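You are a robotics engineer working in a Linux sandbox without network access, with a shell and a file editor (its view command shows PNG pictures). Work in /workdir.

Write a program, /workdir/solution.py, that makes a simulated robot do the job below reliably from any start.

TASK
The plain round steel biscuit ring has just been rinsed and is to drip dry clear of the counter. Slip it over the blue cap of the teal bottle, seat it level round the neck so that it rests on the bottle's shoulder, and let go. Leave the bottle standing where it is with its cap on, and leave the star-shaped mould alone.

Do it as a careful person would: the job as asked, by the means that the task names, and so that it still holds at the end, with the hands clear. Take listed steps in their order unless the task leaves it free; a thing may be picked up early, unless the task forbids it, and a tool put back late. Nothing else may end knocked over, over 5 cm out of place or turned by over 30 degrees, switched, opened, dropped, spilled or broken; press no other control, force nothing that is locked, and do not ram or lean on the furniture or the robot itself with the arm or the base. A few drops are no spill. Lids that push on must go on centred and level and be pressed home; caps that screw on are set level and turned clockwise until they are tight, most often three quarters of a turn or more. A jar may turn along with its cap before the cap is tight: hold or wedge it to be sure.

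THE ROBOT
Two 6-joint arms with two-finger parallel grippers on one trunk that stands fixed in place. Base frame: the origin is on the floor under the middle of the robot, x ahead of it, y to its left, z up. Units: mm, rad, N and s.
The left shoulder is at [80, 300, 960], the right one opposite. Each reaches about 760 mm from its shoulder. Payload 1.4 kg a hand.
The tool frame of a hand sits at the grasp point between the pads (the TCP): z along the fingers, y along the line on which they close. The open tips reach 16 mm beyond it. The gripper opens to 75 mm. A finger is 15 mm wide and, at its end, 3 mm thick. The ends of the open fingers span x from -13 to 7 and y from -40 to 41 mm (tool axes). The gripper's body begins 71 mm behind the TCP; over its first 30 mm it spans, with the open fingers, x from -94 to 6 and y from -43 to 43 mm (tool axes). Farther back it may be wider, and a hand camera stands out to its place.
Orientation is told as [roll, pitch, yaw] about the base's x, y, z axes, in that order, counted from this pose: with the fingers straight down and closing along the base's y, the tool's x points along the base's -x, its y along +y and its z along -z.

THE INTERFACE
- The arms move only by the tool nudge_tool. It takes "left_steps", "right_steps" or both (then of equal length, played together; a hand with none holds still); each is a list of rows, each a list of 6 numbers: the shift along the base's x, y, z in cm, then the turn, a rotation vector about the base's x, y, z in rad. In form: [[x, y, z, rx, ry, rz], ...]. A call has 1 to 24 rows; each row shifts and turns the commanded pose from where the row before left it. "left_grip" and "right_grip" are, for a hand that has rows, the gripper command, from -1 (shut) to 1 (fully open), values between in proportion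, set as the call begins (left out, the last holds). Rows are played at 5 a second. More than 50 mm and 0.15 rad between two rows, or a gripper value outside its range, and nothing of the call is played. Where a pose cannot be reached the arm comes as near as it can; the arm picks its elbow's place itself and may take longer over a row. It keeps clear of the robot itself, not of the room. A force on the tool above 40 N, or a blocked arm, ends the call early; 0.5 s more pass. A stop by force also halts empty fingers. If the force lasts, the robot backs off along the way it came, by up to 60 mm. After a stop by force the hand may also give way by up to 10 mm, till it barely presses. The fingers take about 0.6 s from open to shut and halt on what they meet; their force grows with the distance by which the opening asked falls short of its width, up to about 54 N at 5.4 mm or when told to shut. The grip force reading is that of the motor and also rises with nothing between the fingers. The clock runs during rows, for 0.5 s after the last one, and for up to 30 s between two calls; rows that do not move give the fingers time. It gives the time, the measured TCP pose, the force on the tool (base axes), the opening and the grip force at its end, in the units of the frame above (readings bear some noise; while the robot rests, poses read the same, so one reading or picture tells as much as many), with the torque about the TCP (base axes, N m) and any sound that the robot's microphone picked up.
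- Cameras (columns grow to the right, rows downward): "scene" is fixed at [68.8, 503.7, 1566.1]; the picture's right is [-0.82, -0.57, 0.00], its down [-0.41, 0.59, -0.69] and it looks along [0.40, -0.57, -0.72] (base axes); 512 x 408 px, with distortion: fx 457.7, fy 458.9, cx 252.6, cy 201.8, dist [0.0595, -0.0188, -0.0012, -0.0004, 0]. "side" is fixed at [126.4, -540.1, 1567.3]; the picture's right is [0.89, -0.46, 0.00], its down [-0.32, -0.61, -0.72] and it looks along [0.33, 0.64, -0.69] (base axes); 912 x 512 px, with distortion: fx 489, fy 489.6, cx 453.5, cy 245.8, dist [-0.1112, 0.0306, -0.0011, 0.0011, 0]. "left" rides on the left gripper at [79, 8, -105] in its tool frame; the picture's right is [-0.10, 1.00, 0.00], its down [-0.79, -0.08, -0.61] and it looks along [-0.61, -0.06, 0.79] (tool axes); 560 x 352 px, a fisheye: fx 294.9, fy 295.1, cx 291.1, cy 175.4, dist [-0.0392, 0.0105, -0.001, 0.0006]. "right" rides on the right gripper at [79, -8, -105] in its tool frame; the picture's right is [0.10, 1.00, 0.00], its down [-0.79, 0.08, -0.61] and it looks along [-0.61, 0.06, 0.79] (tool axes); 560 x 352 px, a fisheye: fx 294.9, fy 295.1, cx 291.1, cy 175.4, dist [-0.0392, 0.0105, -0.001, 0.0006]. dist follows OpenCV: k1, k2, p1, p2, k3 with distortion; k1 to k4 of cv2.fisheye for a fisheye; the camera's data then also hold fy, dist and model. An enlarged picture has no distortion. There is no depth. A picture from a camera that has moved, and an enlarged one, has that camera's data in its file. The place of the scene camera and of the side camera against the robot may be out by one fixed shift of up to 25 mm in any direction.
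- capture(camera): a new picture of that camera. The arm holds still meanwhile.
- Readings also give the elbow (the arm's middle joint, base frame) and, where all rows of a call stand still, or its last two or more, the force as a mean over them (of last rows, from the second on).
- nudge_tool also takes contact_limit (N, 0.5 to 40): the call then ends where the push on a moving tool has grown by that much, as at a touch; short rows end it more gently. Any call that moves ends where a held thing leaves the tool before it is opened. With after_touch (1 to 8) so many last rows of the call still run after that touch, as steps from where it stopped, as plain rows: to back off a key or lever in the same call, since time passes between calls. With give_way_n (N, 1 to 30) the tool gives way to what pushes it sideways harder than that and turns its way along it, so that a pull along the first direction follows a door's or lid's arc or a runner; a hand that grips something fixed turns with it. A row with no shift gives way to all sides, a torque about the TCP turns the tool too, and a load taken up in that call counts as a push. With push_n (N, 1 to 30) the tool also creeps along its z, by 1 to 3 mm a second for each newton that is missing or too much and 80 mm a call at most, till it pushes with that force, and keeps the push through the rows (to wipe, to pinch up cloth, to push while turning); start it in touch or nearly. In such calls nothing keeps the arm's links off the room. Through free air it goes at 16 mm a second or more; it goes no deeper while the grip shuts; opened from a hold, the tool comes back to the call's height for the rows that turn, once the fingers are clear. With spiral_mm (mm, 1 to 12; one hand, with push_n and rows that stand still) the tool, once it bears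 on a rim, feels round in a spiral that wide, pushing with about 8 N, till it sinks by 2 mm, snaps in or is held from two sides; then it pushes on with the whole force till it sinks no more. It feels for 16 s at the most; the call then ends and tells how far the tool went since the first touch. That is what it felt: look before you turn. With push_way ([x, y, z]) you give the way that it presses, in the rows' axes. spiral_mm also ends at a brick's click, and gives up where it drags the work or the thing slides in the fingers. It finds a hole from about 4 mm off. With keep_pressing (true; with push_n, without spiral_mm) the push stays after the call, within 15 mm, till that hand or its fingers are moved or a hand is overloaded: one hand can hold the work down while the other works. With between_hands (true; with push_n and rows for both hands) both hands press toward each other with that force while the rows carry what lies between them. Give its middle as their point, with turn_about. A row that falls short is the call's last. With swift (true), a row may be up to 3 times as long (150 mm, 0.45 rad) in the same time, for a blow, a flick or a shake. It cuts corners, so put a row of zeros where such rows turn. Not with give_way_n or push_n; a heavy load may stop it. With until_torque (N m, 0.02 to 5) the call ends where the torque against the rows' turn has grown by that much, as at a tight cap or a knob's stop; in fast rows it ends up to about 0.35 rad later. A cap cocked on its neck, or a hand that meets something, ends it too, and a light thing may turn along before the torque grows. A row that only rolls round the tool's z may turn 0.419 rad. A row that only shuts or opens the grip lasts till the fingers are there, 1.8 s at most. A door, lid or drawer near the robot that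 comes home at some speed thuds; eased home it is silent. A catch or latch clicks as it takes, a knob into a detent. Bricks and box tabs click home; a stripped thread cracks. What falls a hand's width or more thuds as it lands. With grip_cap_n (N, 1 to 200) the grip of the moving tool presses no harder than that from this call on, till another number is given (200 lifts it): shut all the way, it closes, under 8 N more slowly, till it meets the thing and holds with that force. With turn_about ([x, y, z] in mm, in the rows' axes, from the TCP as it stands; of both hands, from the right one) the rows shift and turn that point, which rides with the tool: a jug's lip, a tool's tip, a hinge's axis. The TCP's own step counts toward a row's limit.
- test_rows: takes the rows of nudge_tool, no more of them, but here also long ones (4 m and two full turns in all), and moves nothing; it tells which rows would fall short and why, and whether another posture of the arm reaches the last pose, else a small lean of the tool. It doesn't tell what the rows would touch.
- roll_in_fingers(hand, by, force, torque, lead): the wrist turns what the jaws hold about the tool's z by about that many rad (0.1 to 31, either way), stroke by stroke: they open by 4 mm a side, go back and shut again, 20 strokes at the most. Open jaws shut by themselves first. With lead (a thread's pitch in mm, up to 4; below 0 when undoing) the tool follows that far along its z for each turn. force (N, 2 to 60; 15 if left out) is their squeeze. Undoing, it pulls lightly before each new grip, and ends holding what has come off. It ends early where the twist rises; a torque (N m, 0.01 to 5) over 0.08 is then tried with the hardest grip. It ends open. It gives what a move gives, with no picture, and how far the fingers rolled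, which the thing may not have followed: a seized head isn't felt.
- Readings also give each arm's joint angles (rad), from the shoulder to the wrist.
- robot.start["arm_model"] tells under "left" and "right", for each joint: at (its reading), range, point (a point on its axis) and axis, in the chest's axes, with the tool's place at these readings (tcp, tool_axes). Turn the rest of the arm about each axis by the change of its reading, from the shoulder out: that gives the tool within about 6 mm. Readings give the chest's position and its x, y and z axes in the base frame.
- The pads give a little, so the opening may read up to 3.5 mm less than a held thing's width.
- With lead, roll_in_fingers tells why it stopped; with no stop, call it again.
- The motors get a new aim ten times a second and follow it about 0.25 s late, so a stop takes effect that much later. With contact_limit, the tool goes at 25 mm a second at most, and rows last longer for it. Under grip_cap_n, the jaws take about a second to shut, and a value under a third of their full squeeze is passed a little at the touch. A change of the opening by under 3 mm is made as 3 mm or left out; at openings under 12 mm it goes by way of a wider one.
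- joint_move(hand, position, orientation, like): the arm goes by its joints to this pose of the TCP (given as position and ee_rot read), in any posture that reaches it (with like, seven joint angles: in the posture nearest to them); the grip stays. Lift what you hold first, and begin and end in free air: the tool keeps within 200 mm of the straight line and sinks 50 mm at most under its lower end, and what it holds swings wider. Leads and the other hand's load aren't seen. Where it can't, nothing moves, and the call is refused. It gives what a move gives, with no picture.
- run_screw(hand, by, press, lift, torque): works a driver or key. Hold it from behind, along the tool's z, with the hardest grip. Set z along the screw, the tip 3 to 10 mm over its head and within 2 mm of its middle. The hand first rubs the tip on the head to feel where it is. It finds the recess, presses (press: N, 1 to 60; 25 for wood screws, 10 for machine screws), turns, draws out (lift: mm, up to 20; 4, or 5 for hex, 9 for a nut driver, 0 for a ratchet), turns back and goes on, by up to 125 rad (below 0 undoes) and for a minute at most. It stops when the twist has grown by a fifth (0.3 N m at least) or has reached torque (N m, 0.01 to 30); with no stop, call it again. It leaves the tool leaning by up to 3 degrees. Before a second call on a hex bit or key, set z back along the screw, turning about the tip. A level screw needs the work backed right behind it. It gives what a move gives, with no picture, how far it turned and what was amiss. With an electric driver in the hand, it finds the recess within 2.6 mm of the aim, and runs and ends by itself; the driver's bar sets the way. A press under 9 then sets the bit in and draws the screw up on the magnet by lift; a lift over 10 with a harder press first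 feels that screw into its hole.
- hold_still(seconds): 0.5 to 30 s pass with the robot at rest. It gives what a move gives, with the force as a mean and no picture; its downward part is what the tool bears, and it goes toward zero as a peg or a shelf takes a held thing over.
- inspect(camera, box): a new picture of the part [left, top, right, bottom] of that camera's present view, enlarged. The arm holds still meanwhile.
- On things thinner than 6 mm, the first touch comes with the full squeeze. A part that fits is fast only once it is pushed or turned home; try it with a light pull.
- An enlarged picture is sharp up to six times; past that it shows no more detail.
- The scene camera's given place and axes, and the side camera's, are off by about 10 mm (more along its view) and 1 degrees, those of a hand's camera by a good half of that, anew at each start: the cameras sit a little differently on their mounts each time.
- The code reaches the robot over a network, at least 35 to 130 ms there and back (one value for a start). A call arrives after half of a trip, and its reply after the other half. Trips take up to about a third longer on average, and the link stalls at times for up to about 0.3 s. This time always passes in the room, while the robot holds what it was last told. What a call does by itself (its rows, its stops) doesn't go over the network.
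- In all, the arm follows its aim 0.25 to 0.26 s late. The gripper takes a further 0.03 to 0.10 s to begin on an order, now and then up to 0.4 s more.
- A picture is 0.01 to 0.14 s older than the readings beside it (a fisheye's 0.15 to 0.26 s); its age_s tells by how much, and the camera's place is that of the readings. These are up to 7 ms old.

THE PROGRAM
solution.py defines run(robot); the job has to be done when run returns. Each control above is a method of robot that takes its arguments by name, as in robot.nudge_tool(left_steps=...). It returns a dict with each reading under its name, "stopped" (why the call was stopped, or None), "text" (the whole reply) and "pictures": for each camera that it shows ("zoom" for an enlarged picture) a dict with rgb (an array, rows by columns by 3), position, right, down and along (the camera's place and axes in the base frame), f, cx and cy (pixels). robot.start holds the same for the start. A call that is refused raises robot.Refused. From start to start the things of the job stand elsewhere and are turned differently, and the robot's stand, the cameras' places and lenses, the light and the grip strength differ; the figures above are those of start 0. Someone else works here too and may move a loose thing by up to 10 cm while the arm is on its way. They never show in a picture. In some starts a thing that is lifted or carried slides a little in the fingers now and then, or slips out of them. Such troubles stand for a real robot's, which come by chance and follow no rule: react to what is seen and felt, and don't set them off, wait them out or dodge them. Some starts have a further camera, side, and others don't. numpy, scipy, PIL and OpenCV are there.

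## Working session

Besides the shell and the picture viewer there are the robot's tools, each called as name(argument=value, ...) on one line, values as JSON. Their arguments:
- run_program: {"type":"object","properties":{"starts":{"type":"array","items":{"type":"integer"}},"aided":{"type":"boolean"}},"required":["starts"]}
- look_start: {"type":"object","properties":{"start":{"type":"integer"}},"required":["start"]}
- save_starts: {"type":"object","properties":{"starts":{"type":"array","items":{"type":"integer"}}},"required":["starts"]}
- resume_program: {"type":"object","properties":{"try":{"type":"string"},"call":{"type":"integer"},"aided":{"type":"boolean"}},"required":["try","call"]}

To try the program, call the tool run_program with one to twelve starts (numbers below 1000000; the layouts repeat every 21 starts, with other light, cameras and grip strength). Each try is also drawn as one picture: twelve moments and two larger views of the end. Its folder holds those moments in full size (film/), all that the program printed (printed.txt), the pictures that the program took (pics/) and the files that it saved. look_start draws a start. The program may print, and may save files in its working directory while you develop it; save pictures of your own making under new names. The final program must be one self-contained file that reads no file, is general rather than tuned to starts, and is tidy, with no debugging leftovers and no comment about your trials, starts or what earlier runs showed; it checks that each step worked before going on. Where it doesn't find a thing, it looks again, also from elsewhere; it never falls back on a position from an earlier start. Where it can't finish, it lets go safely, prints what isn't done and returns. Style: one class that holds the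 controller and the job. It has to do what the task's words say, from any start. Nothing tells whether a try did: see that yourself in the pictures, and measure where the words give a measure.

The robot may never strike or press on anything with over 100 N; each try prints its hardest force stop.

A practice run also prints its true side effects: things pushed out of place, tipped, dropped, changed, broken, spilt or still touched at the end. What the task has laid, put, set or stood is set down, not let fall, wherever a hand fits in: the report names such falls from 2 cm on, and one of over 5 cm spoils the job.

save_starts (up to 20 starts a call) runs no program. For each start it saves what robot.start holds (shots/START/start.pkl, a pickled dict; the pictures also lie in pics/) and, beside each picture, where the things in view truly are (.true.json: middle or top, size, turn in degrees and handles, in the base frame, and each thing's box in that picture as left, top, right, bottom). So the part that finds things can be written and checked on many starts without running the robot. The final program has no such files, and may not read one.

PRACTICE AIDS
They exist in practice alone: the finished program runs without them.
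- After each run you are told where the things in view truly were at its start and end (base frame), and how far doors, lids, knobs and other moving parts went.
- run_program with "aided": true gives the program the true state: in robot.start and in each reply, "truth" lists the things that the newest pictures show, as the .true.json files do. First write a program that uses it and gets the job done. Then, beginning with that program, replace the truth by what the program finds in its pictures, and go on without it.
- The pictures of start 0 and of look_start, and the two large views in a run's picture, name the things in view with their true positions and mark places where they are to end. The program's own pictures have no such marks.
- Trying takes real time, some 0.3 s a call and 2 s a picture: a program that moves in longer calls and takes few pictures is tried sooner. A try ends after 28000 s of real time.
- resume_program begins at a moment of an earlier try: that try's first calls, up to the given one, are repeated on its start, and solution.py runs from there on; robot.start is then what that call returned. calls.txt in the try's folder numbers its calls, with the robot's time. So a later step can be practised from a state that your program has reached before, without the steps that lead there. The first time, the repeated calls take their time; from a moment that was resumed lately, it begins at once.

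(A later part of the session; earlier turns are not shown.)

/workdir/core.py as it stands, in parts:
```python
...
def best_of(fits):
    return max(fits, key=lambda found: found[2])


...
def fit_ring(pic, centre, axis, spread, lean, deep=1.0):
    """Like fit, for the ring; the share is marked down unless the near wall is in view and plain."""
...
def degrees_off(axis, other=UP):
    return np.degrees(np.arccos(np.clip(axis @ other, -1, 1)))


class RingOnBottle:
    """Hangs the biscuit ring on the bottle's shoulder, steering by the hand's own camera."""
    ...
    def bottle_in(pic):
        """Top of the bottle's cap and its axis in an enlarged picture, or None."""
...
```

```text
truly, parts that move: terminal confirm key slides from 0 (shut) to 4 (open) mm: -0 at the start, -0 to -0 on the way, -0 at the end; terminal zero key slides from 0 (shut) to 4 (open) mm: -0 at the start, -0 to -0 on the way, -0 at the end; terminal clear key slides from 0 (shut) to 4 (open) mm: -0 at the start, -0 to -0 on the way, -0 at the end; cash drawer slides from 0 (shut) to 272 (open) mm: 0 at the start, 0 to 0 on the way, 0 at the end; terminal nine key slides from 0 (shut) to 4 (open) mm: -0 at the start, -0 to -0 on the way, -0 at the end; terminal eight key slides from 0 (shut) to 4 (open) mm: -0 at the start, -0 to -0 on the way, -0 at the end; terminal seven key slides from 0 (shut) to 4 (open) mm: -0 at the start, -0 to -0 on the way, -0 at the end; terminal four key slides from 0 (shut) to 4 (open) mm: -0 at the start, -0 to -0 on the way, -0 at the end
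The ring rests level on the bottle's shoulder.

start 217: the program ran to its end; ended at 66 s after 41 calls; force stops 0; side effects: none; picture: runs/021_start217/film.png
truly, at the start (base frame, mm): round biscuit mould middle [640.0, 140.0, 909.0], turned -90.0 degrees; hand gel bottle middle [580.0, 270.0, 958.0], turned -90.0 degrees; lid middle [580.0, 270.0, 1011.0], turned -90.0 degrees; fried pastel middle [632.0, 442.0, 916.0], turned -85.0 degrees; coin middle [600.0, -100.0, 901.0], turned -90.0 degrees; debit card middle [570.0, 50.0, 900.0], turned -78.0 degrees; cash drawer middle [696.0, -400.0, 941.0], slid to 0.0 (shut 0.0, open 272.0); pastel tray middle [630.0, 550.0, 907.0], turned -90.0 degrees; fried pastel middle [629.0, 550.0, 916.0], turned -87.0 degrees; till zero key middle [680.0, -412.0, 1045.0], slid to -0.0 (shut 0.0, open 4.0); till drawer key middle [605.0, -550.0, 1020.0], turned to 0.0 degrees (shut 0.0, open 90.0); till one key middle [712.0, -380.0, 1045.0], slid to -0.0 (shut 0.0, open 4.0); till two key middle [712.0, -412.0, 1045.0], slid to -0.0 (shut 0.0, open 4.0); till three key middle [712.0, -444.0, 1045.0], slid to -0.0 (shut 0.0, open 4.0); till four key middle [744.0, -380.0, 1045.0], slid to -0.0 (shut 0.0, open 4.0); till five key middle [744.0, -412.0, 1045.0], slid to -0.0 (shut 0.0, open 4.0)
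truly, at the end (base frame, mm): round biscuit mould middle [581.0, 270.0, 992.0], turned -77.0 degrees; hand gel bottle middle [580.0, 270.0, 958.0], turned -90.0 degrees; lid middle [580.0, 270.0, 1011.0], turned -90.0 degrees; coin middle [600.0, -100.0, 901.0], turned -90.0 degrees; fried pastel middle [632.0, 442.0, 916.0], turned -85.0 degrees; cash drawer middle [696.0, -400.0, 941.0], slid to 0.0 (shut 0.0, open 272.0); till zero key middle [680.0, -412.0, 1045.0], slid to -0.0 (shut 0.0, open 4.0); till drawer key middle [605.0, -550.0, 1020.0], turned to 0.0 degrees (shut 0.0, open 90.0); debit card middle [570.0, 50.0, 900.0], turned -78.0 degrees; till one key middle [712.0, -380.0, 1045.0], slid to -0.0 (shut 0.0, open 4.0); till two key middle [712.0, -412.0, 1045.0], slid to -0.0 (shut 0.0, open 4.0); fried pastel middle [629.0, 550.0, 916.0], turned -87.0 degrees; till three key middle [712.0, -444.0, 1045.0], slid to -0.0 (shut 0.0, open 4.0); pastel tray middle [630.0, 550.0, 907.0], turned -90.0 degrees; till four key middle [744.0, -380.0, 1045.0], slid to -0.0 (shut 0.0, open 4.0); till five key middle [744.0, -412.0, 1045.0], slid to -0.0 (shut 0.0, open 4.0)
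truly, parts that move: cash drawer slides from 0 (shut) to 272 (open) mm: 0 at the start, 0 to 0 on the way, 0 at the end; till zero key slides from 0 (shut) to 4 (open) mm: -0 at the start, -0 to -0 on the way, -0 at the end; till drawer key turns from 0 (shut) to 90 (open) degrees: 0 at the start, 0 to 0 on the way, 0 at the end; till one key slides from 0 (shut) to 4 (open) mm: -0 at the start, -0 to -0 on the way, -0 at the end; till two key slides from 0 (shut) to 4 (open) mm: -0 at the start, -0 to -0 on the way, -0 at the end; till three key slides from 0 (shut) to 4 (open) mm: -0 at the start, -0 to -0 on the way, -0 at the end; till four key slides from 0 (shut) to 4 (open) mm: -0 at the start, -0 to -0 on the way, -0 at the end; till five key slides from 0 (shut) to 4 (open) mm: -0 at the start, -0 to -0 on the way, -0 at the end
The ring rests level on the bottle's shoulder.

start 218: the program ran to its end; ended at 74 s after 48 calls; force stops 0; side effects: none; picture: runs/021_start218/film.png
truly, at the start (base frame, mm): round biscuit mould middle [640.0, -110.0, 909.0], turned -90.0 degrees; hand gel bottle middle [580.0, 20.0, 958.0], turned -90.0 degrees; debit card middle [570.0, -200.0, 900.0], turned -78.0 degrees; coin middle [600.0, -350.0, 901.0], turned -90.0 degrees; pastel tray middle [630.0, 300.0, 907.0], turned -90.0 degrees; fried pastel middle [629.0, 300.0, 916.0], turned -87.0 degrees; fried pastel middle [630.0, 409.0, 916.0], turned -88.0 degrees; fried pastel middle [632.0, 192.0, 916.0], turned -85.0 degrees; star biscuit mould middle [680.0, -243.0, 909.0], turned -90.0 degrees; lid middle [580.0, 20.0, 1011.0], turned -90.0 degrees; terminal clear key middle [757.0, -292.0, 931.0], slid to -0.0 (shut 0.0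, open 4.0); terminal zero key middle [757.0, -320.0, 931.0], slid to -0.0 (shut 0.0, open 4.0); terminal confirm key middle [757.0, -348.0, 931.0], slid to -0.0 (shut 0.0, open 4.0); warm display switch middle [579.0, 630.0, 945.0], turned to 0.0 degrees (shut 0.0, open 60.0); terminal seven key middle [782.0, -292.0, 931.0], slid to -0.0 (shut 0.0, open 4.0); terminal eight key middle [782.0, -320.0, 931.0], slid to -0.0 (shut 0.0, open 4.0)
truly, at the end (base frame, mm): round biscuit mould middle [581.0, 20.0, 992.0], turned -76.0 degrees; hand gel bottle middle [580.0, 20.0, 958.0], turned -90.0 degrees; pastel tray middle [630.0, 300.0, 907.0], turned -90.0 degrees; fried pastel middle [629.0, 300.0, 916.0], turned -87.0 degrees; fried pastel middle [630.0, 409.0, 916.0], turned -88.0 degrees; fried pastel middle [632.0, 192.0, 916.0], turned -85.0 degrees; debit card middle [570.0, -200.0, 900.0], turned -78.0 degrees; coin middle [600.0, -350.0, 901.0], turned -90.0 degrees; star biscuit mould middle [680.0, -243.0, 909.0], turned -90.0 degrees; lid middle [580.0, 20.0, 1011.0], turned -90.0 degrees; terminal clear key middle [757.0, -292.0, 931.0], slid to -0.0 (shut 0.0, open 4.0); terminal zero key middle [757.0, -320.0, 931.0], slid to -0.0 (shut 0.0, open 4.0); terminal confirm key middle [757.0, -348.0, 931.0], slid to -0.0 (shut 0.0, open 4.0); warm display switch middle [579.0, 630.0, 945.0], turned to 0.0 degrees (shut 0.0, open 60.0); terminal seven key middle [782.0, -292.0, 931.0], slid to -0.0 (shut 0.0, open 4.0); terminal eight key middle [782.0, -320.0, 931.0], slid to -0.0 (shut 0.0, open 4.0)
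truly, parts that move: terminal clear key slides from 0 (shut) to 4 (open) mm: -0 at the start, -0 to -0 on the way, -0 at the end; terminal zero key slides from 0 (shut) to 4 (open) mm: -0 at the start, -0 to -0 on the way, -0 at the end; terminal confirm key slides from 0 (shut) to 4 (open) mm: -0 at the start, -0 to -0 on the way, -0 at the end; warm display switch turns from 0 (shut) to 60 (open) degrees: 0 at the start, 0 to 0 on the way, 0 at the end; terminal seven key slides from 0 (shut) to 4 (open) mm: -0 at the start, -0 to -0 on the way, -0 at the end; terminal eight key slides from 0 (shut) to 4 (open) mm: -0 at the start, -0 to -0 on the way, -0 at the end; terminal four key slides from 0 (shut) to 4 (open) mm: -0 at the start, -0 to -0 on the way, -0 at the end
The ring rests level on the bottle's shoulder.

start 219: the program ran to its end; ended at 151 s after 94 calls; force stops 0; side effects: none; picture: runs/021_start219/film.png
truly, at the start (base frame, mm): round biscuit mould middle [590.0, -10.0, 909.0], turned -90.0 degrees; hand gel bottle middle [530.0, 120.0, 958.0], turned -90.0 degrees; coin middle [550.0, -250.0, 901.0], turned -90.0 degrees; fried pastel middle [582.0, 292.0, 916.0], turned -85.0 degrees; pastel tray middle [580.0, 400.0, 907.0], turned -90.0 degrees; fried pastel middle [579.0, 400.0, 916.0], turned -87.0 degrees; debit card middle [520.0, -100.0, 900.0], turned -78.0 degrees; lid middle [530.0, 120.0, 1011.0], turned -90.0 degrees; fried pastel middle [580.0, 509.0, 916.0], turned -88.0 degrees; star biscuit mould middle [630.0, -143.0, 909.0], turned -90.0 degrees; terminal confirm key middle [707.0, -248.0, 931.0], slid to -0.0 (shut 0.0, open 4.0); terminal zero key middle [707.0, -220.0, 931.0],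 slid to -0.0 (shut 0.0, open 4.0); terminal clear key middle [707.0, -192.0, 931.0], slid to -0.0 (shut 0.0, open 4.0); cash drawer middle [646.0, -550.0, 941.0], slid to 0.0 (shut 0.0, open 272.0); terminal nine key middle [732.0, -248.0, 931.0], slid to -0.0 (shut 0.0, open 4.0); terminal eight key middle [732.0, -220.0, 931.0], slid to -0.0 (shut 0.0, open 4.0)
truly, at the end (base frame, mm): round biscuit mould middle [533.0, 118.0, 992.0], turned -93.0 degrees; hand gel bottle middle [533.0, 118.0, 958.0], turned -90.0 degrees; lid middle [533.0, 118.0, 1011.0], turned -90.0 degrees; fried pastel middle [582.0, 292.0, 916.0], turned -85.0 degrees; coin middle [550.0, -250.0, 901.0], turned -90.0 degrees; fried pastel middle [579.0, 400.0, 916.0], turned -87.0 degrees; pastel tray middle [580.0, 400.0, 907.0], turned -90.0 degrees; debit card middle [520.0, -100.0, 900.0], turned -78.0 degrees; fried pastel middle [580.0, 509.0, 916.0], turned -88.0 degrees; star biscuit mould middle [630.0, -143.0, 909.0], turned -90.0 degrees; terminal confirm key middle [707.0, -248.0, 931.0], slid to -0.0 (shut 0.0, open 4.0); terminal zero key middle [707.0, -220.0, 931.0], slid to -0.0 (shut 0.0, open 4.0); terminal clear key middle [707.0, -192.0, 931.0], slid to -0.0 (shut 0.0, open 4.0); cash drawer middle [646.0, -550.0, 941.0], slid to 0.0 (shut 0.0, open 272.0); terminal nine key middle [732.0, -248.0, 931.0], slid to -0.0 (shut 0.0, open 4.0); terminal eight key middle [732.0, -220.0, 931.0], slid to -0.0 (shut 0.0, open 4.0)
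truly, parts that move: terminal confirm key slides from 0 (shut) to 4 (open) mm: -0 at the start, -0 to -0 on the way, -0 at the end; terminal zero key slides from 0 (shut) to 4 (open) mm: -0 at the start, -0 to -0 on the way, -0 at the end; terminal clear key slides from 0 (shut) to 4 (open) mm: -0 at the start, -0 to -0 on the way, -0 at the end; cash drawer slides from 0 (shut) to 272 (open) mm: 0 at the start, 0 to 0 on the way, 0 at the end; terminal nine key slides from 0 (shut) to 4 (open) mm: -0 at the start, -0 to -0 on the way, -0 at the end; terminal eight key slides from 0 (shut) to 4 (open) mm: -0 at the start, -0 to -0 on the way, -0 at the end; terminal seven key slides from 0 (shut) to 4 (open) mm: -0 at the start, -0 to -0 on the way, -0 at the end; terminal four key slides from 0 (shut) to 4 (open) mm: -0 at the start, -0 to -0 on the way, -0 at the end
The ring rests level on the bottle's shoulder.

start 220: the program ran to its end; ended at 57 s after 35 calls; force stops 0; side effects: none; picture: runs/021_start220/film.png
truly, at the start (base frame, mm): round biscuit mould middle [590.0, -10.0, 909.0], turned -90.0 degrees; hand gel bottle middle [530.0, 120.0, 958.0], turned -90.0 degrees; coin middle [550.0, -250.0, 901.0], turned -90.0 degrees; fried pastel middle [582.0, 292.0, 916.0], turned -85.0 degrees; pastel tray middle [580.0, 400.0, 907.0], turned -90.0 degrees; fried pastel middle [579.0, 400.0, 916.0], turned -87.0 degrees; debit card middle [520.0, -100.0, 900.0], turned -78.0 degrees; lid middle [530.0, 120.0, 1011.0], turned -90.0 degrees; fried pastel middle [580.0, 509.0, 916.0], turned -88.0 degrees; star biscuit mould middle [630.0, -143.0, 909.0], turned -90.0 degrees; terminal confirm key middle [707.0, -248.0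, 931.0], slid to -0.0 (shut 0.0, open 4.0); terminal zero key middle [707.0, -220.0, 931.0], slid to -0.0 (shut 0.0, open 4.0); terminal clear key middle [707.0, -192.0, 931.0], slid to -0.0 (shut 0.0, open 4.0); cash drawer middle [646.0, -550.0, 941.0], slid to 0.0 (shut 0.0, open 272.0); terminal nine key middle [732.0, -248.0, 931.0], slid to -0.0 (shut 0.0, open 4.0); terminal eight key middle [732.0, -220.0, 931.0], slid to -0.0 (shut 0.0, open 4.0)
truly, at the end (base frame, mm): round biscuit mould middle [531.0, 120.0, 992.0], turned -93.0 degrees; hand gel bottle middle [531.0, 120.0, 958.0], turned -90.0 degrees; lid middle [531.0, 120.0, 1011.0], turned -90.0 degrees; coin middle [550.0, -250.0, 901.0], turned -90.0 degrees; fried pastel middle [582.0, 292.0, 916.0], turned -85.0 degrees; fried pastel middle [579.0, 400.0, 916.0], turned -87.0 degrees; pastel tray middle [580.0, 400.0, 907.0], turned -90.0 degrees; debit card middle [520.0, -100.0, 900.0], turned -78.0 degrees; fried pastel middle [580.0, 509.0, 916.0], turned -88.0 degrees; star biscuit mould middle [630.0, -143.0, 909.0], turned -90.0 degrees; terminal confirm key middle [707.0, -248.0, 931.0], slid to -0.0 (shut 0.0, open 4.0); terminal zero key middle [707.0, -220.0, 931.0], slid to -0.0 (shut 0.0, open 4.0); terminal clear key middle [707.0, -192.0, 931.0], slid to -0.0 (shut 0.0, open 4.0); cash drawer middle [646.0, -550.0, 941.0], slid to 0.0 (shut 0.0, open 272.0); terminal nine key middle [732.0, -248.0, 931.0], slid to -0.0 (shut 0.0, open 4.0); terminal eight key middle [732.0, -220.0, 931.0], slid to -0.0 (shut 0.0, open 4.0)
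truly, parts that move: terminal confirm key slides from 0 (shut) to 4 (open) mm: -0 at the start, -0 to -0 on the way, -0 at the end; terminal zero key slides from 0 (shut) to 4 (open) mm: -0 at the start, -0 to -0 on the way, -0 at the end; terminal clear key slides from 0 (shut) to 4 (open) mm: -0 at the start, -0 to -0 on the way, -0 at the end; cash drawer slides from 0 (shut) to 272 (open) mm: 0 at the start, 0 to 0 on the way, 0 at the end; terminal nine key slides from 0 (shut) to 4 (open) mm: -0 at the start, -0 to -0 on the way, -0 at the end; terminal eight key slides from 0 (shut) to 4 (open) mm: -0 at the start, -0 to -0 on the way, -0 at the end; terminal seven key slides from 0 (shut) to 4 (open) mm: -0 at the start, -0 to -0 on the way, -0 at the end; terminal four key slides from 0 (shut) to 4 (open) mm: -0 at the start, -0 to -0 on the way, -0 at the end
The ring rests level on the bottle's shoulder.

start 221: the program ran to its end; ended at 57 s after 36 calls; force stops 0; side effects: none; picture: runs/021_start221/film.png
truly, at the start (base frame, mm): round biscuit mould middle [640.0, 140.0, 909.0], turned -90.0 degrees; hand gel bottle middle [580.0, 270.0, 958.0], turned -90.0 degrees; lid middle [580.0, 270.0, 1011.0], turned -90.0 degrees; fried pastel middle [632.0, 442.0, 916.0], turned -85.0 degrees; coin middle [600.0, -100.0, 901.0], turned -90.0 degrees; debit card middle [570.0, 50.0, 900.0], turned -78.0 degrees; cash drawer middle [696.0, -400.0, 941.0], slid to 0.0 (shut 0.0, open 272.0); pastel tray middle [630.0, 550.0, 907.0], turned -90.0 degrees; fried pastel middle [629.0, 550.0, 916.0], turned -87.0 degrees; till zero key middle [680.0, -412.0, 1045.0], slid to -0.0 (shut 0.0, open 4.0); till drawer key middle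 [605.0, -550.0, 1020.0], turned to 0.0 degrees (shut 0.0, open 90.0); till one key middle [712.0, -380.0, 1045.0], slid to -0.0 (shut 0.0, open 4.0); till two key middle [712.0, -412.0, 1045.0], slid to -0.0 (shut 0.0, open 4.0); till four key middle [744.0, -380.0, 1045.0], slid to -0.0 (shut 0.0, open 4.0); till total key middle [700.0, -510.0, 1045.0], slid to -0.0 (shut 0.0, open 4.0); star biscuit mould middle [680.0, 7.0, 909.0], turned -90.0 degrees
truly, at the end (base frame, mm): round biscuit mould middle [581.0, 270.0, 992.0], turned -76.0 degrees; hand gel bottle middle [580.0, 270.0, 958.0], turned -90.0 degrees; lid middle [580.0, 270.0, 1011.0], turned -90.0 degrees; coin middle [600.0, -100.0, 901.0], turned -90.0 degrees; fried pastel middle [632.0, 442.0, 916.0], turned -85.0 degrees; cash drawer middle [696.0, -400.0, 941.0], slid to 0.0 (shut 0.0, open 272.0); till zero key middle [680.0, -412.0, 1045.0], slid to -0.0 (shut 0.0, open 4.0); till drawer key middle [605.0, -550.0, 1020.0], turned to 0.0 degrees (shut 0.0, open 90.0); debit card middle [570.0, 50.0, 900.0], turned -78.0 degrees; till one key middle [712.0, -380.0, 1045.0], slid to -0.0 (shut 0.0, open 4.0); till two key middle [712.0, -412.0, 1045.0], slid to -0.0 (shut 0.0, open 4.0); fried pastel middle [629.0, 550.0, 916.0], turned -87.0 degrees; till three key middle [712.0, -444.0, 1045.0], slid to -0.0 (shut 0.0, open 4.0); pastel tray middle [630.0, 550.0, 907.0], turned -90.0 degrees; till four key middle [744.0, -380.0, 1045.0], slid to -0.0 (shut 0.0, open 4.0); till five key middle [744.0, -412.0, 1045.0], slid to -0.0 (shut 0.0, open 4.0)
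truly, parts that move: cash drawer slides from 0 (shut) to 272 (open) mm: 0 at the start, 0 to 0 on the way, 0 at the end; till zero key slides from 0 (shut) to 4 (open) mm: -0 at the start, -0 to -0 on the way, -0 at the end; till drawer key turns from 0 (shut) to 90 (open) degrees: 0 at the start, 0 to 0 on the way, 0 at the end; till one key slides from 0 (shut) to 4 (open) mm: -0 at the start, -0 to -0 on the way, -0 at the end; till two key slides from 0 (shut) to 4 (open) mm: -0 at the start, -0 to -0 on the way, -0 at the end; till four key slides from 0 (shut) to 4 (open) mm: -0 at the start, -0 to -0 on the way, -0 at the end; till total key slides from 0 (shut) to 4 (open) mm: -0 at the start, -0 to -0 on the way, -0 at the end; terminal confirm key slides from 0 (shut) to 4 (open) mm: -0 at the start, -0 to -0 on the way, -0 at the end
The ring rests level on the bottle's shoulder.
```

View /workdir/runs/021_start219/film.png

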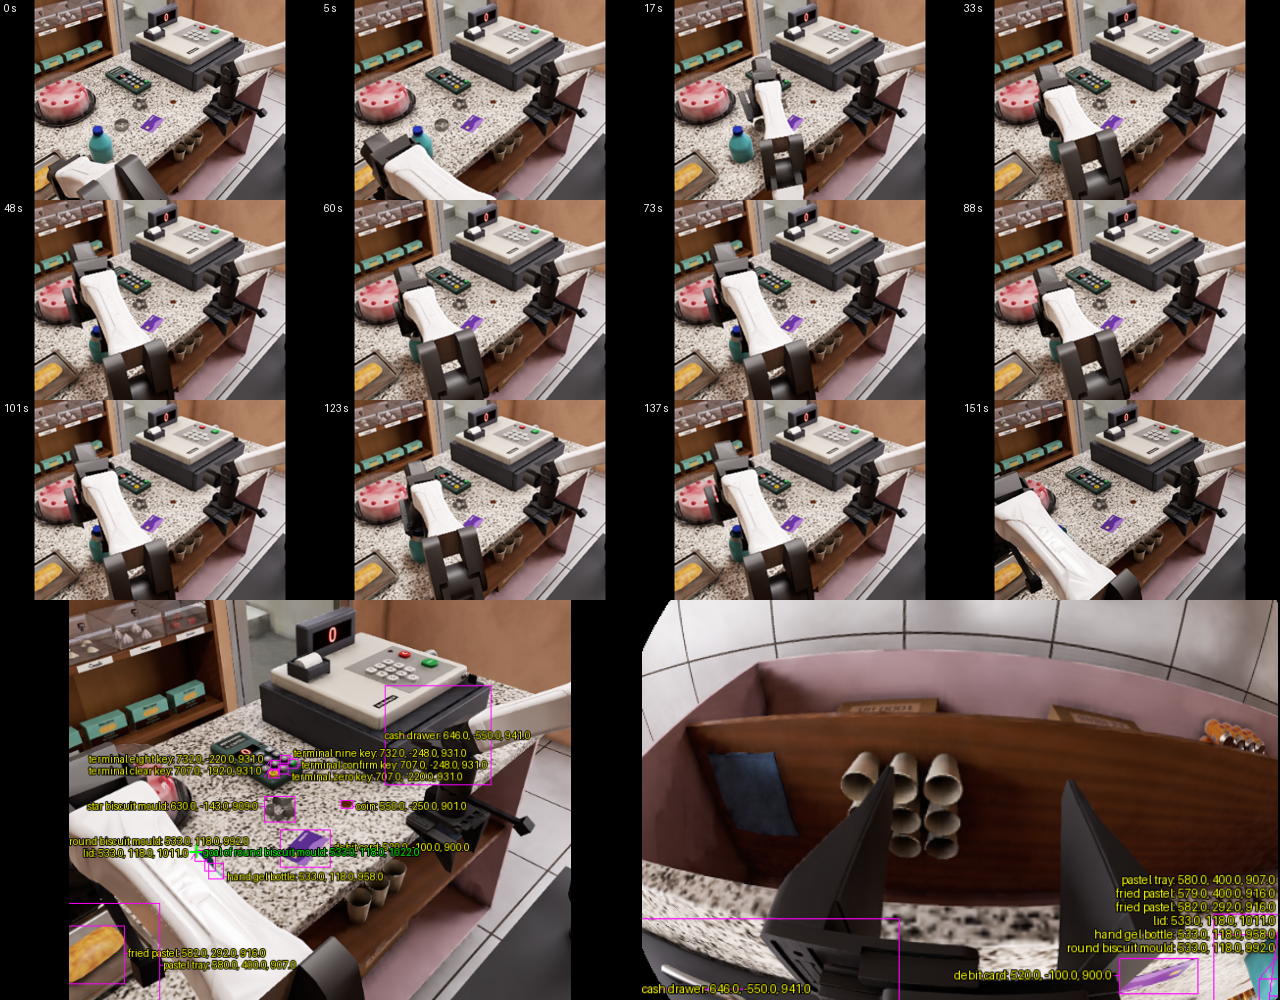

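```bash
cd /workdir && for s in 213 214 219; do echo == $s; cat runs/021_start$s/printed.txt; cut -c1-150 runs/021_start$s/calls.txt | awk '{print}' | head -100 | cut -c1-110; done | head -230; ls runs/021_start219 runs/021_start219/pics | head -80
```

```text
== 213
The ring rests level on the bottle's shoulder.
1 0.1 s capture
2 0.3 s inspect
3 2.8 s inspect
4 4.0 s inspect
5 7.2 s nudge_tool
6 10.0 s nudge_tool
7 10.2 s inspect
8 10.5 s capture
9 10.6 s inspect
10 12.9 s inspect
11 17.0 s nudge_tool
12 17.1 s inspect
13 19.5 s nudge_tool
14 19.7 s inspect
15 22.5 s nudge_tool
16 23.9 s nudge_tool
17 25.4 s nudge_tool
18 26.9 s nudge_tool
19 27.0 s inspect
20 28.7 s nudge_tool
21 28.8 s inspect
22 31.9 s nudge_tool
23 32.1 s inspect
24 35.7 s nudge_tool
25 38.2 s nudge_tool
26 38.3 s inspect
27 40.9 s nudge_tool
28 42.3 s nudge_tool
29 42.5 s inspect
30 45.4 s nudge_tool
31 46.9 s nudge_tool
32 48.3 s nudge_tool
33 48.5 s inspect
34 51.2 s nudge_tool
35 51.3 s inspect
36 53.5 s nudge_tool
37 53.7 s inspect
38 56.2 s nudge_tool
39 56.3 s inspect
40 58.6 s nudge_tool
41 60.5 s nudge_tool
42 66.1 s hold_still
43 67.6 s nudge_tool
44 67.8 s inspect
45 70.7 s hold_still
46 72.2 s nudge_tool
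47 75.6 s nudge_tool
== 214
The ring rests level on the bottle's shoulder.
1 0.1 s capture
2 0.1 s inspect
3 2.6 s inspect
4 5.4 s nudge_tool
5 8.2 s nudge_tool
6 8.2 s inspect
7 8.4 s capture
8 8.5 s inspect
9 10.6 s inspect
10 14.4 s nudge_tool
11 14.4 s inspect
12 17.0 s nudge_tool
13 17.0 s inspect
14 19.8 s nudge_tool
15 19.8 s inspect
16 22.4 s nudge_tool
17 22.4 s inspect
18 25.3 s nudge_tool
19 27.4 s nudge_tool
20 27.5 s inspect
21 30.3 s nudge_tool
22 30.3 s inspect
23 32.8 s nudge_tool
24 32.9 s inspect
25 35.6 s nudge_tool
26 35.7 s inspect
27 38.3 s nudge_tool
28 40.1 s nudge_tool
29 45.6 s hold_still
30 47.0 s nudge_tool
31 47.0 s inspect
32 50.0 s nudge_tool
33 50.0 s inspect
34 52.8 s nudge_tool
35 54.1 s nudge_tool
36 54.2 s inspect
37 57.4 s nudge_tool
38 57.5 s inspect
39 59.7 s nudge_tool
40 59.7 s inspect
41 62.5 s nudge_tool
42 62.6 s inspect
43 65.2 s nudge_tool
44 67.0 s nudge_tool
45 72.5 s hold_still
46 73.9 s nudge_tool
47 73.9 s inspect
48 76.7 s nudge_tool
49 76.8 s inspect
50 79.5 s nudge_tool
51 80.8 s nudge_tool
52 82.2 s nudge_tool
53 83.5 s nudge_tool
54 83.6 s inspect
55 86.3 s nudge_tool
56 86.4 s inspect
57 88.9 s nudge_tool
58 89.0 s inspect
59 91.4 s nudge_tool
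60 91.5 s inspect
61 94.5 s nudge_tool
62 94.6 s inspect
63 97.7 s nudge_tool
64 99.4 s nudge_tool
65 104.9 s hold_still
66 106.3 s nudge_tool
67 106.3 s inspect
68 109.2 s hold_still
69 110.5 s nudge_tool
70 113.1 s nudge_tool
== 219
The ring rests level on the bottle's shoulder.
1 0.1 s capture
2 0.1 s inspect
3 2.3 s inspect
4 5.2 s nudge_tool
5 8.0 s nudge_tool
6 8.1 s inspect
7 8.3 s capture
8 8.4 s inspect
9 10.5 s inspect
10 14.1 s nudge_tool
11 14.2 s inspect
12 16.7 s nudge_tool
13 16.8 s inspect
14 19.2 s nudge_tool
15 19.3 s inspect
16 22.1 s nudge_tool
17 22.2 s inspect
18 25.5 s nudge_tool
19 27.7 s nudge_tool
20 27.7 s inspect
21 30.5 s nudge_tool
22 30.6 s inspect
23 33.2 s nudge_tool
24 34.5 s nudge_tool
25 34.6 s inspect
26 37.5 s nudge_tool
27 37.6 s inspect
28 40.3 s nudge_tool
29 42.0 s nudge_tool
30 47.6 s hold_still
31 49.0 s nudge_tool
32 49.1 s inspect
33 51.9 s nudge_tool
34 52.0 s inspect
35 54.7 s nudge_tool
36 54.8 s inspect
37 57.8 s nudge_tool
38 57.8 s inspect
39 60.1 s nudge_tool
40 60.2 s inspect
41 63.2 s nudge_tool
42 63.2 s inspect
43 66.0 s nudge_tool
44 67.8 s nudge_tool
45 73.3 s hold_still
46 74.7 s nudge_tool
47 74.8 s inspect
48 77.7 s nudge_tool
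49 77.8 s inspect
50 80.8 s nudge_tool
51 82.2 s nudge_tool
52 82.2 s inspect
53 85.5 s nudge_tool
54 85.6 s inspect
55 87.9 s nudge_tool
56 88.0 s inspect
57 90.8 s nudge_tool
58 90.9 s inspect
59 93.5 s nudge_tool
60 95.3 s nudge_tool
61 100.9 s hold_still
62 102.3 s nudge_tool
63 102.3 s inspect
64 105.3 s nudge_tool
65 105.3 s inspect
66 108.3 s nudge_tool
67 108.4 s inspect
68 110.0 s nudge_tool
69 111.4 s nudge_tool
70 112.8 s nudge_tool
71 114.2 s nudge_tool
72 114.2 s inspect
73 115.9 s nudge_tool
74 117.3 s nudge_tool
75 118.7 s nudge_tool
76 120.0 s nudge_tool
77 120.1 s inspect
78 123.0 s nudge_tool
79 123.0 s inspect
80 125.3 s nudge_tool
81 126.7 s nudge_tool
82 128.1 s nudge_tool
83 129.5 s nudge_tool
84 129.6 s inspect
85 132.5 s nudge_tool
86 132.6 s inspect
87 135.3 s nudge_tool
88 137.1 s nudge_tool
89 142.6 s hold_still
90 144.0 s nudge_tool
91 144.1 s inspect
92 147.1 s hold_still
93 148.5 s nudge_tool
94 151.1 s nudge_tool
runs/021_start219:
calls.txt
film
film.png
pics
printed.txt
solution.py

runs/021_start219/pics:
000_left.json
000_left.png
000_right.json
000_right.png
000_scene.json
000_scene.png
000_side.json
000_side.png
001_scene.json
001_scene.png
002_zoom.json
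002_zoom.png
003_zoom.json
003_zoom.png
007_zoom.json
007_zoom.png
008_left.json
008_left.png
009_zoom.json
009_zoom.png
010_zoom.json
010_zoom.png
013_zoom.json
013_zoom.png
016_zoom.json
016_zoom.png
018_zoom.json
018_zoom.png
021_zoom.json
021_zoom.png
025_zoom.json
025_zoom.png
027_zoom.json
027_zoom.png
031_zoom.json
031_zoom.png
033_zoom.json
033_zoom.png
040_zoom.json
040_zoom.png
042_zoom.json
042_zoom.png
045_zoom.json
045_zoom.png
047_zoom.json
047_zoom.png
050_zoom.json
050_zoom.png
052_zoom.json
052_zoom.png
059_zoom.json
059_zoom.png
061_zoom.json
061_zoom.png
065_zoom.json
065_zoom.png
067_zoom.json
067_zoom.png
070_zoom.json
070_zoom.png
072_zoom.json
072_zoom.png
079_zoom.json
079_zoom.png
081_zoom.json
081_zoom.png
084_zoom.json
084_zoom.png
090_zoom.json
090_zoom.png
095_zoom.json
```

```bash
cd /workdir && cat > /tmp/sheet.py <<'E'
import glob, cv2, numpy as np, sys
def tile(p,label):
    im=cv2.imread(p); im=cv2.resize(im,(320,293),interpolation=cv2.INTER_AREA)
    cv2.putText(im,label,(4,16),cv2.FONT_HERSHEY_SIMPLEX,0.55,(0,255,255),2); return im
run=sys.argv[1]
t=[]
for d in sorted(glob.glob(f'runs/{run}_start*')):
    z=sorted(glob.glob(d+'/pics/*_zoom.png'))
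    t.append(tile(z[-1],d[-3:]))
while len(t)%4: t.append(np.zeros_like(t[0]))
cv2.imwrite(f'/tmp/last_{run}.png',np.vstack([np.hstack(t[i:i+4]) for i in range(0,len(t),4)]))
E
python /tmp/sheet.py 021
python - <<'E'
import glob, cv2, numpy as np
def tile(p,label):
    im=cv2.imread(p); im=cv2.resize(im,(256,235),interpolation=cv2.INTER_AREA)
    cv2.putText(im,label,(4,16),cv2.FONT_HERSHEY_SIMPLEX,0.55,(0,255,255),2); return im
z=sorted(glob.glob('/workdir/runs/021_start219/pics/*_zoom.png'))[9:]
t=[tile(p,p.split('/')[-1][:3]) for p in z]
print(len(t))
while len(t)%6: t.append(np.zeros_like(t[0]))
cv2.imwrite('/tmp/s219.png',np.vstack([np.hstack(t[i:i+6]) for i in range(0,len(t),6)]))
E
```

```text
25
```

View /tmp/last_021.png

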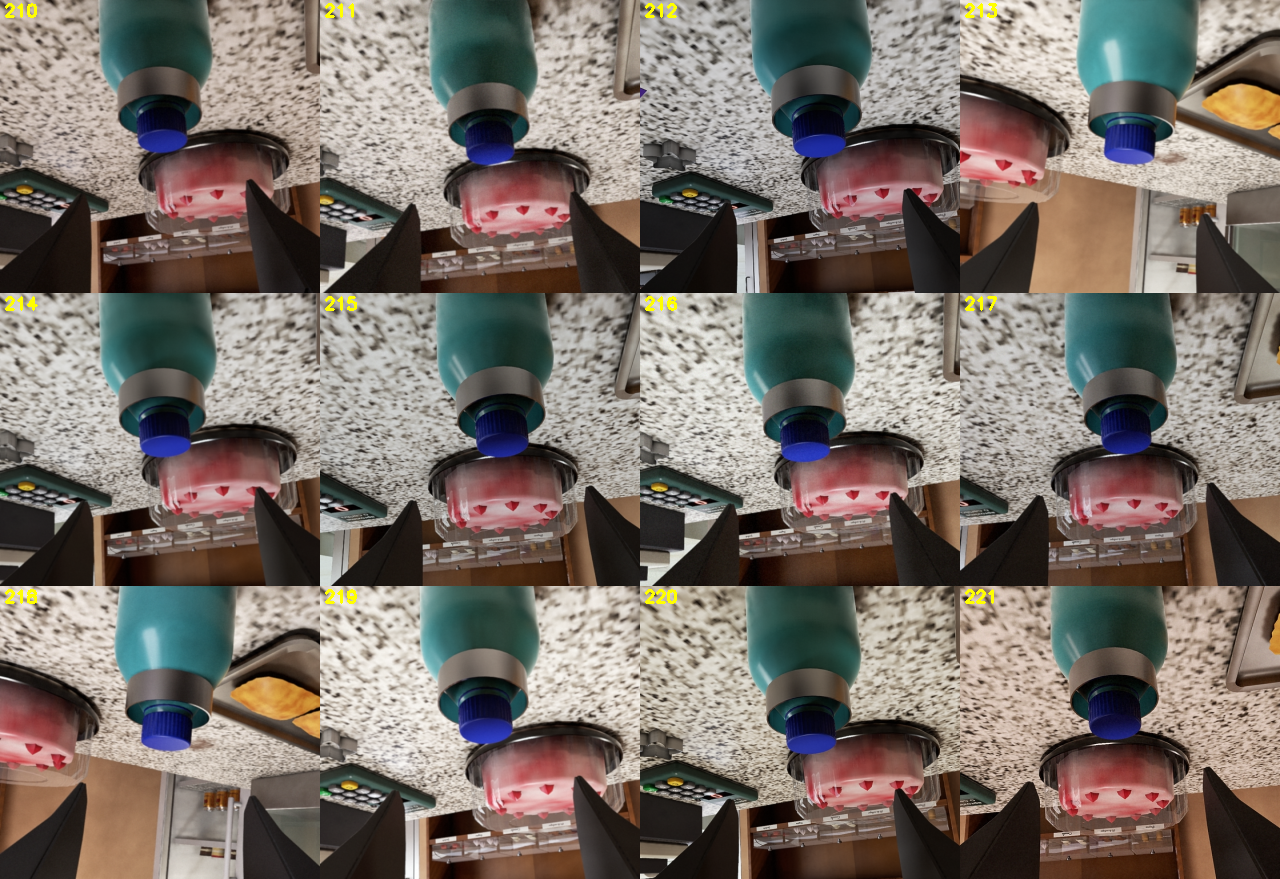

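View /tmp/s219.png

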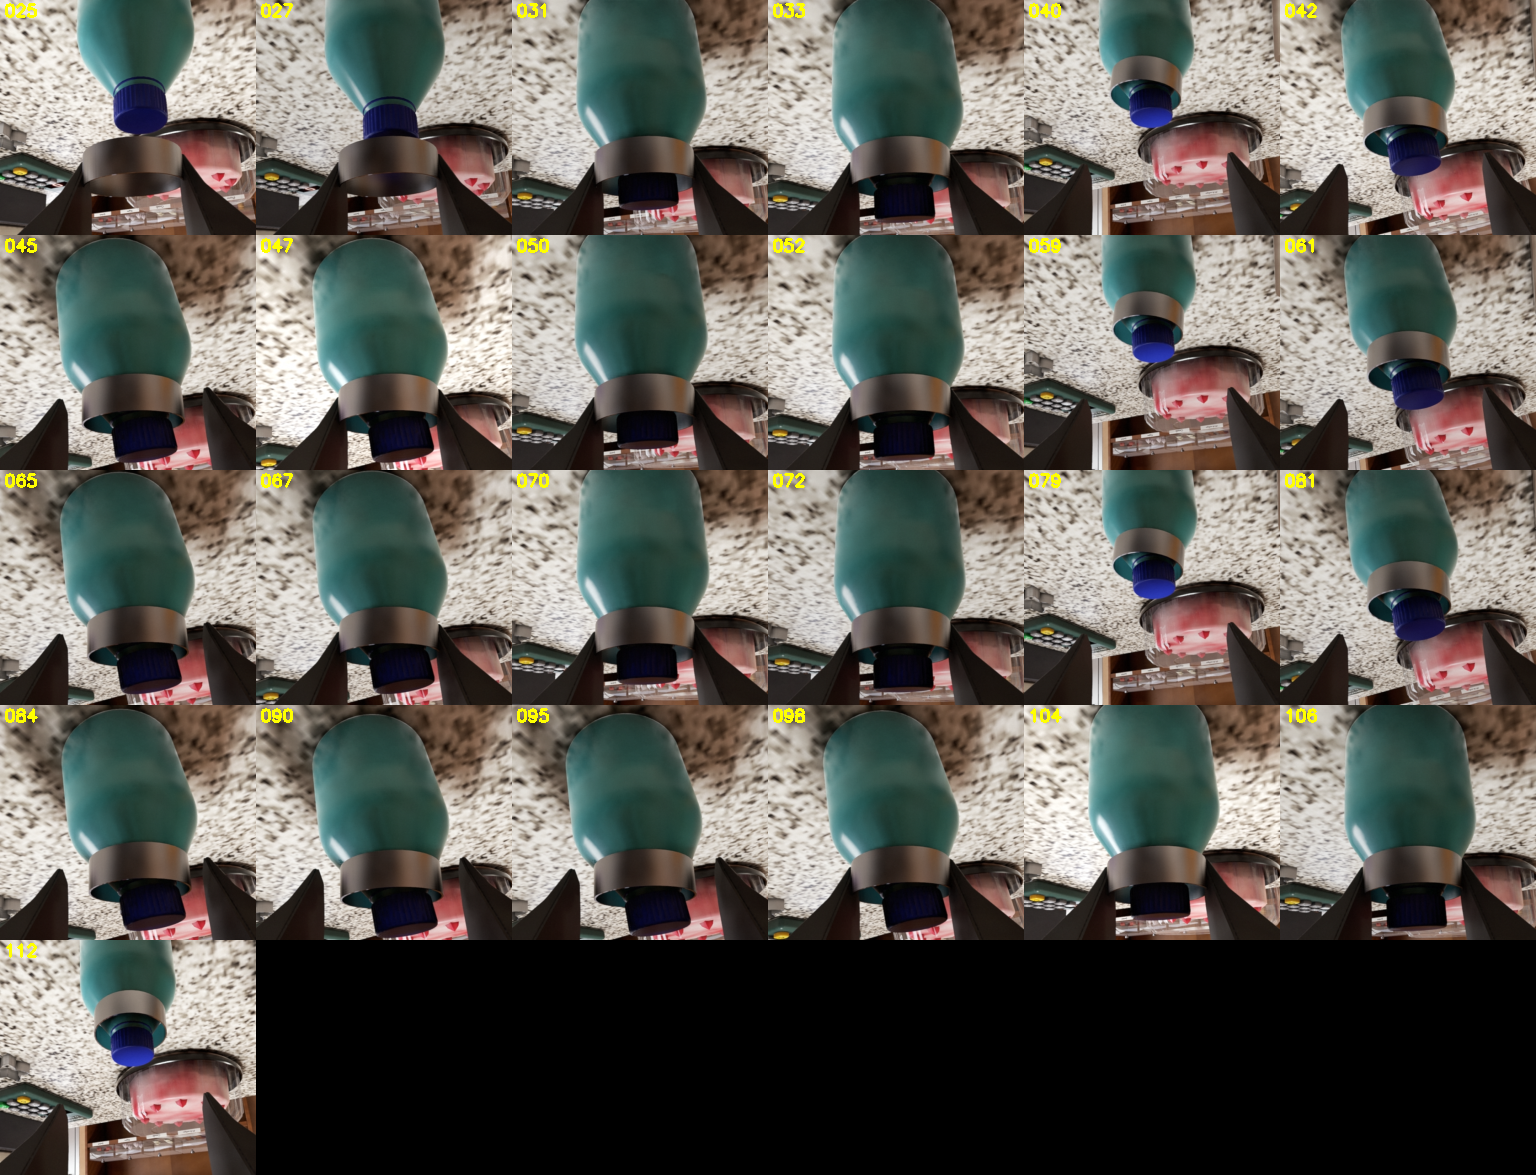

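```bash
cd /workdir && cat > /tmp/meas.py <<'E'
import glob, json, sys, numpy as np, cv2
sys.path.insert(0,'/workdir')
import core as S
def load(p):
    j=json.load(open(p[:-4]+'.json'))
    pic={k:(np.array(v,float) if isinstance(v,list) else v) for k,v in j.items()}
    pic['rgb']=cv2.imread(p)[...,::-1].copy()
    return pic
run=sys.argv[1]
for d in sorted(glob.glob(f'runs/{run}_start*')):
    calls=[l.split() for l in open(d+'/calls.txt')]
    seats=sum(c[-1]=='hold_still' for c in calls)-1
    pic=load(sorted(glob.glob(d+'/pics/*_zoom.png'))[-1])
    top,ax=S.RingOnBottle.bottle_in(pic)
    c,a,q=S.best_of(S.fit_ring(pic,top-dep*ax,ax,3,lean) for dep,lean in ((27.5,0.05),(22.5,0.25)))
    o=top-c
    print(d[-3:],'seatings',seats,'off %.1f depth %.1f tilt %.1f q %.2f'%(np.linalg.norm(np.cross(o,ax)),o@ax,S.degrees_off(a,ax),q))
E
cat $(ls runs/021_start210/pics/*_zoom.json | tail -1); echo; python /tmp/meas.py 021
```

```text
{"position": [377.9, 188.2, 1110.5], "right": [0.4241, 0.9046, 0.0436], "down": [0.1773, -0.1301, 0.9756], "along": [0.8881, -0.406, -0.2156], "f": 549.5, "cx": 296.4, "cy": 441.0, "age_s": 0.182}
210 seatings 1 off 1.4 depth 26.7 tilt 3.9 q 0.78
211 seatings 1 off 0.9 depth 26.8 tilt 3.6 q 0.83
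212 seatings 1 off 1.4 depth 26.8 tilt 1.2 q 0.75
213 seatings 1 off 1.9 depth 27.1 tilt 2.6 q 0.72
214 seatings 3 off 1.0 depth 27.6 tilt 1.4 q 0.73
215 seatings 1 off 0.7 depth 27.4 tilt 2.5 q 0.77
216 seatings 1 off 1.7 depth 26.9 tilt 1.5 q 0.81
217 seatings 1 off 0.6 depth 27.8 tilt 3.3 q 0.77
218 seatings 1 off 1.3 depth 27.5 tilt 3.0 q 0.74
219 seatings 4 off 1.0 depth 27.5 tilt 1.5 q 0.72
220 seatings 1 off 1.9 depth 26.7 tilt 0.6 q 0.78
221 seatings 1 off 0.9 depth 27.0 tilt 2.9 q 0.76
```

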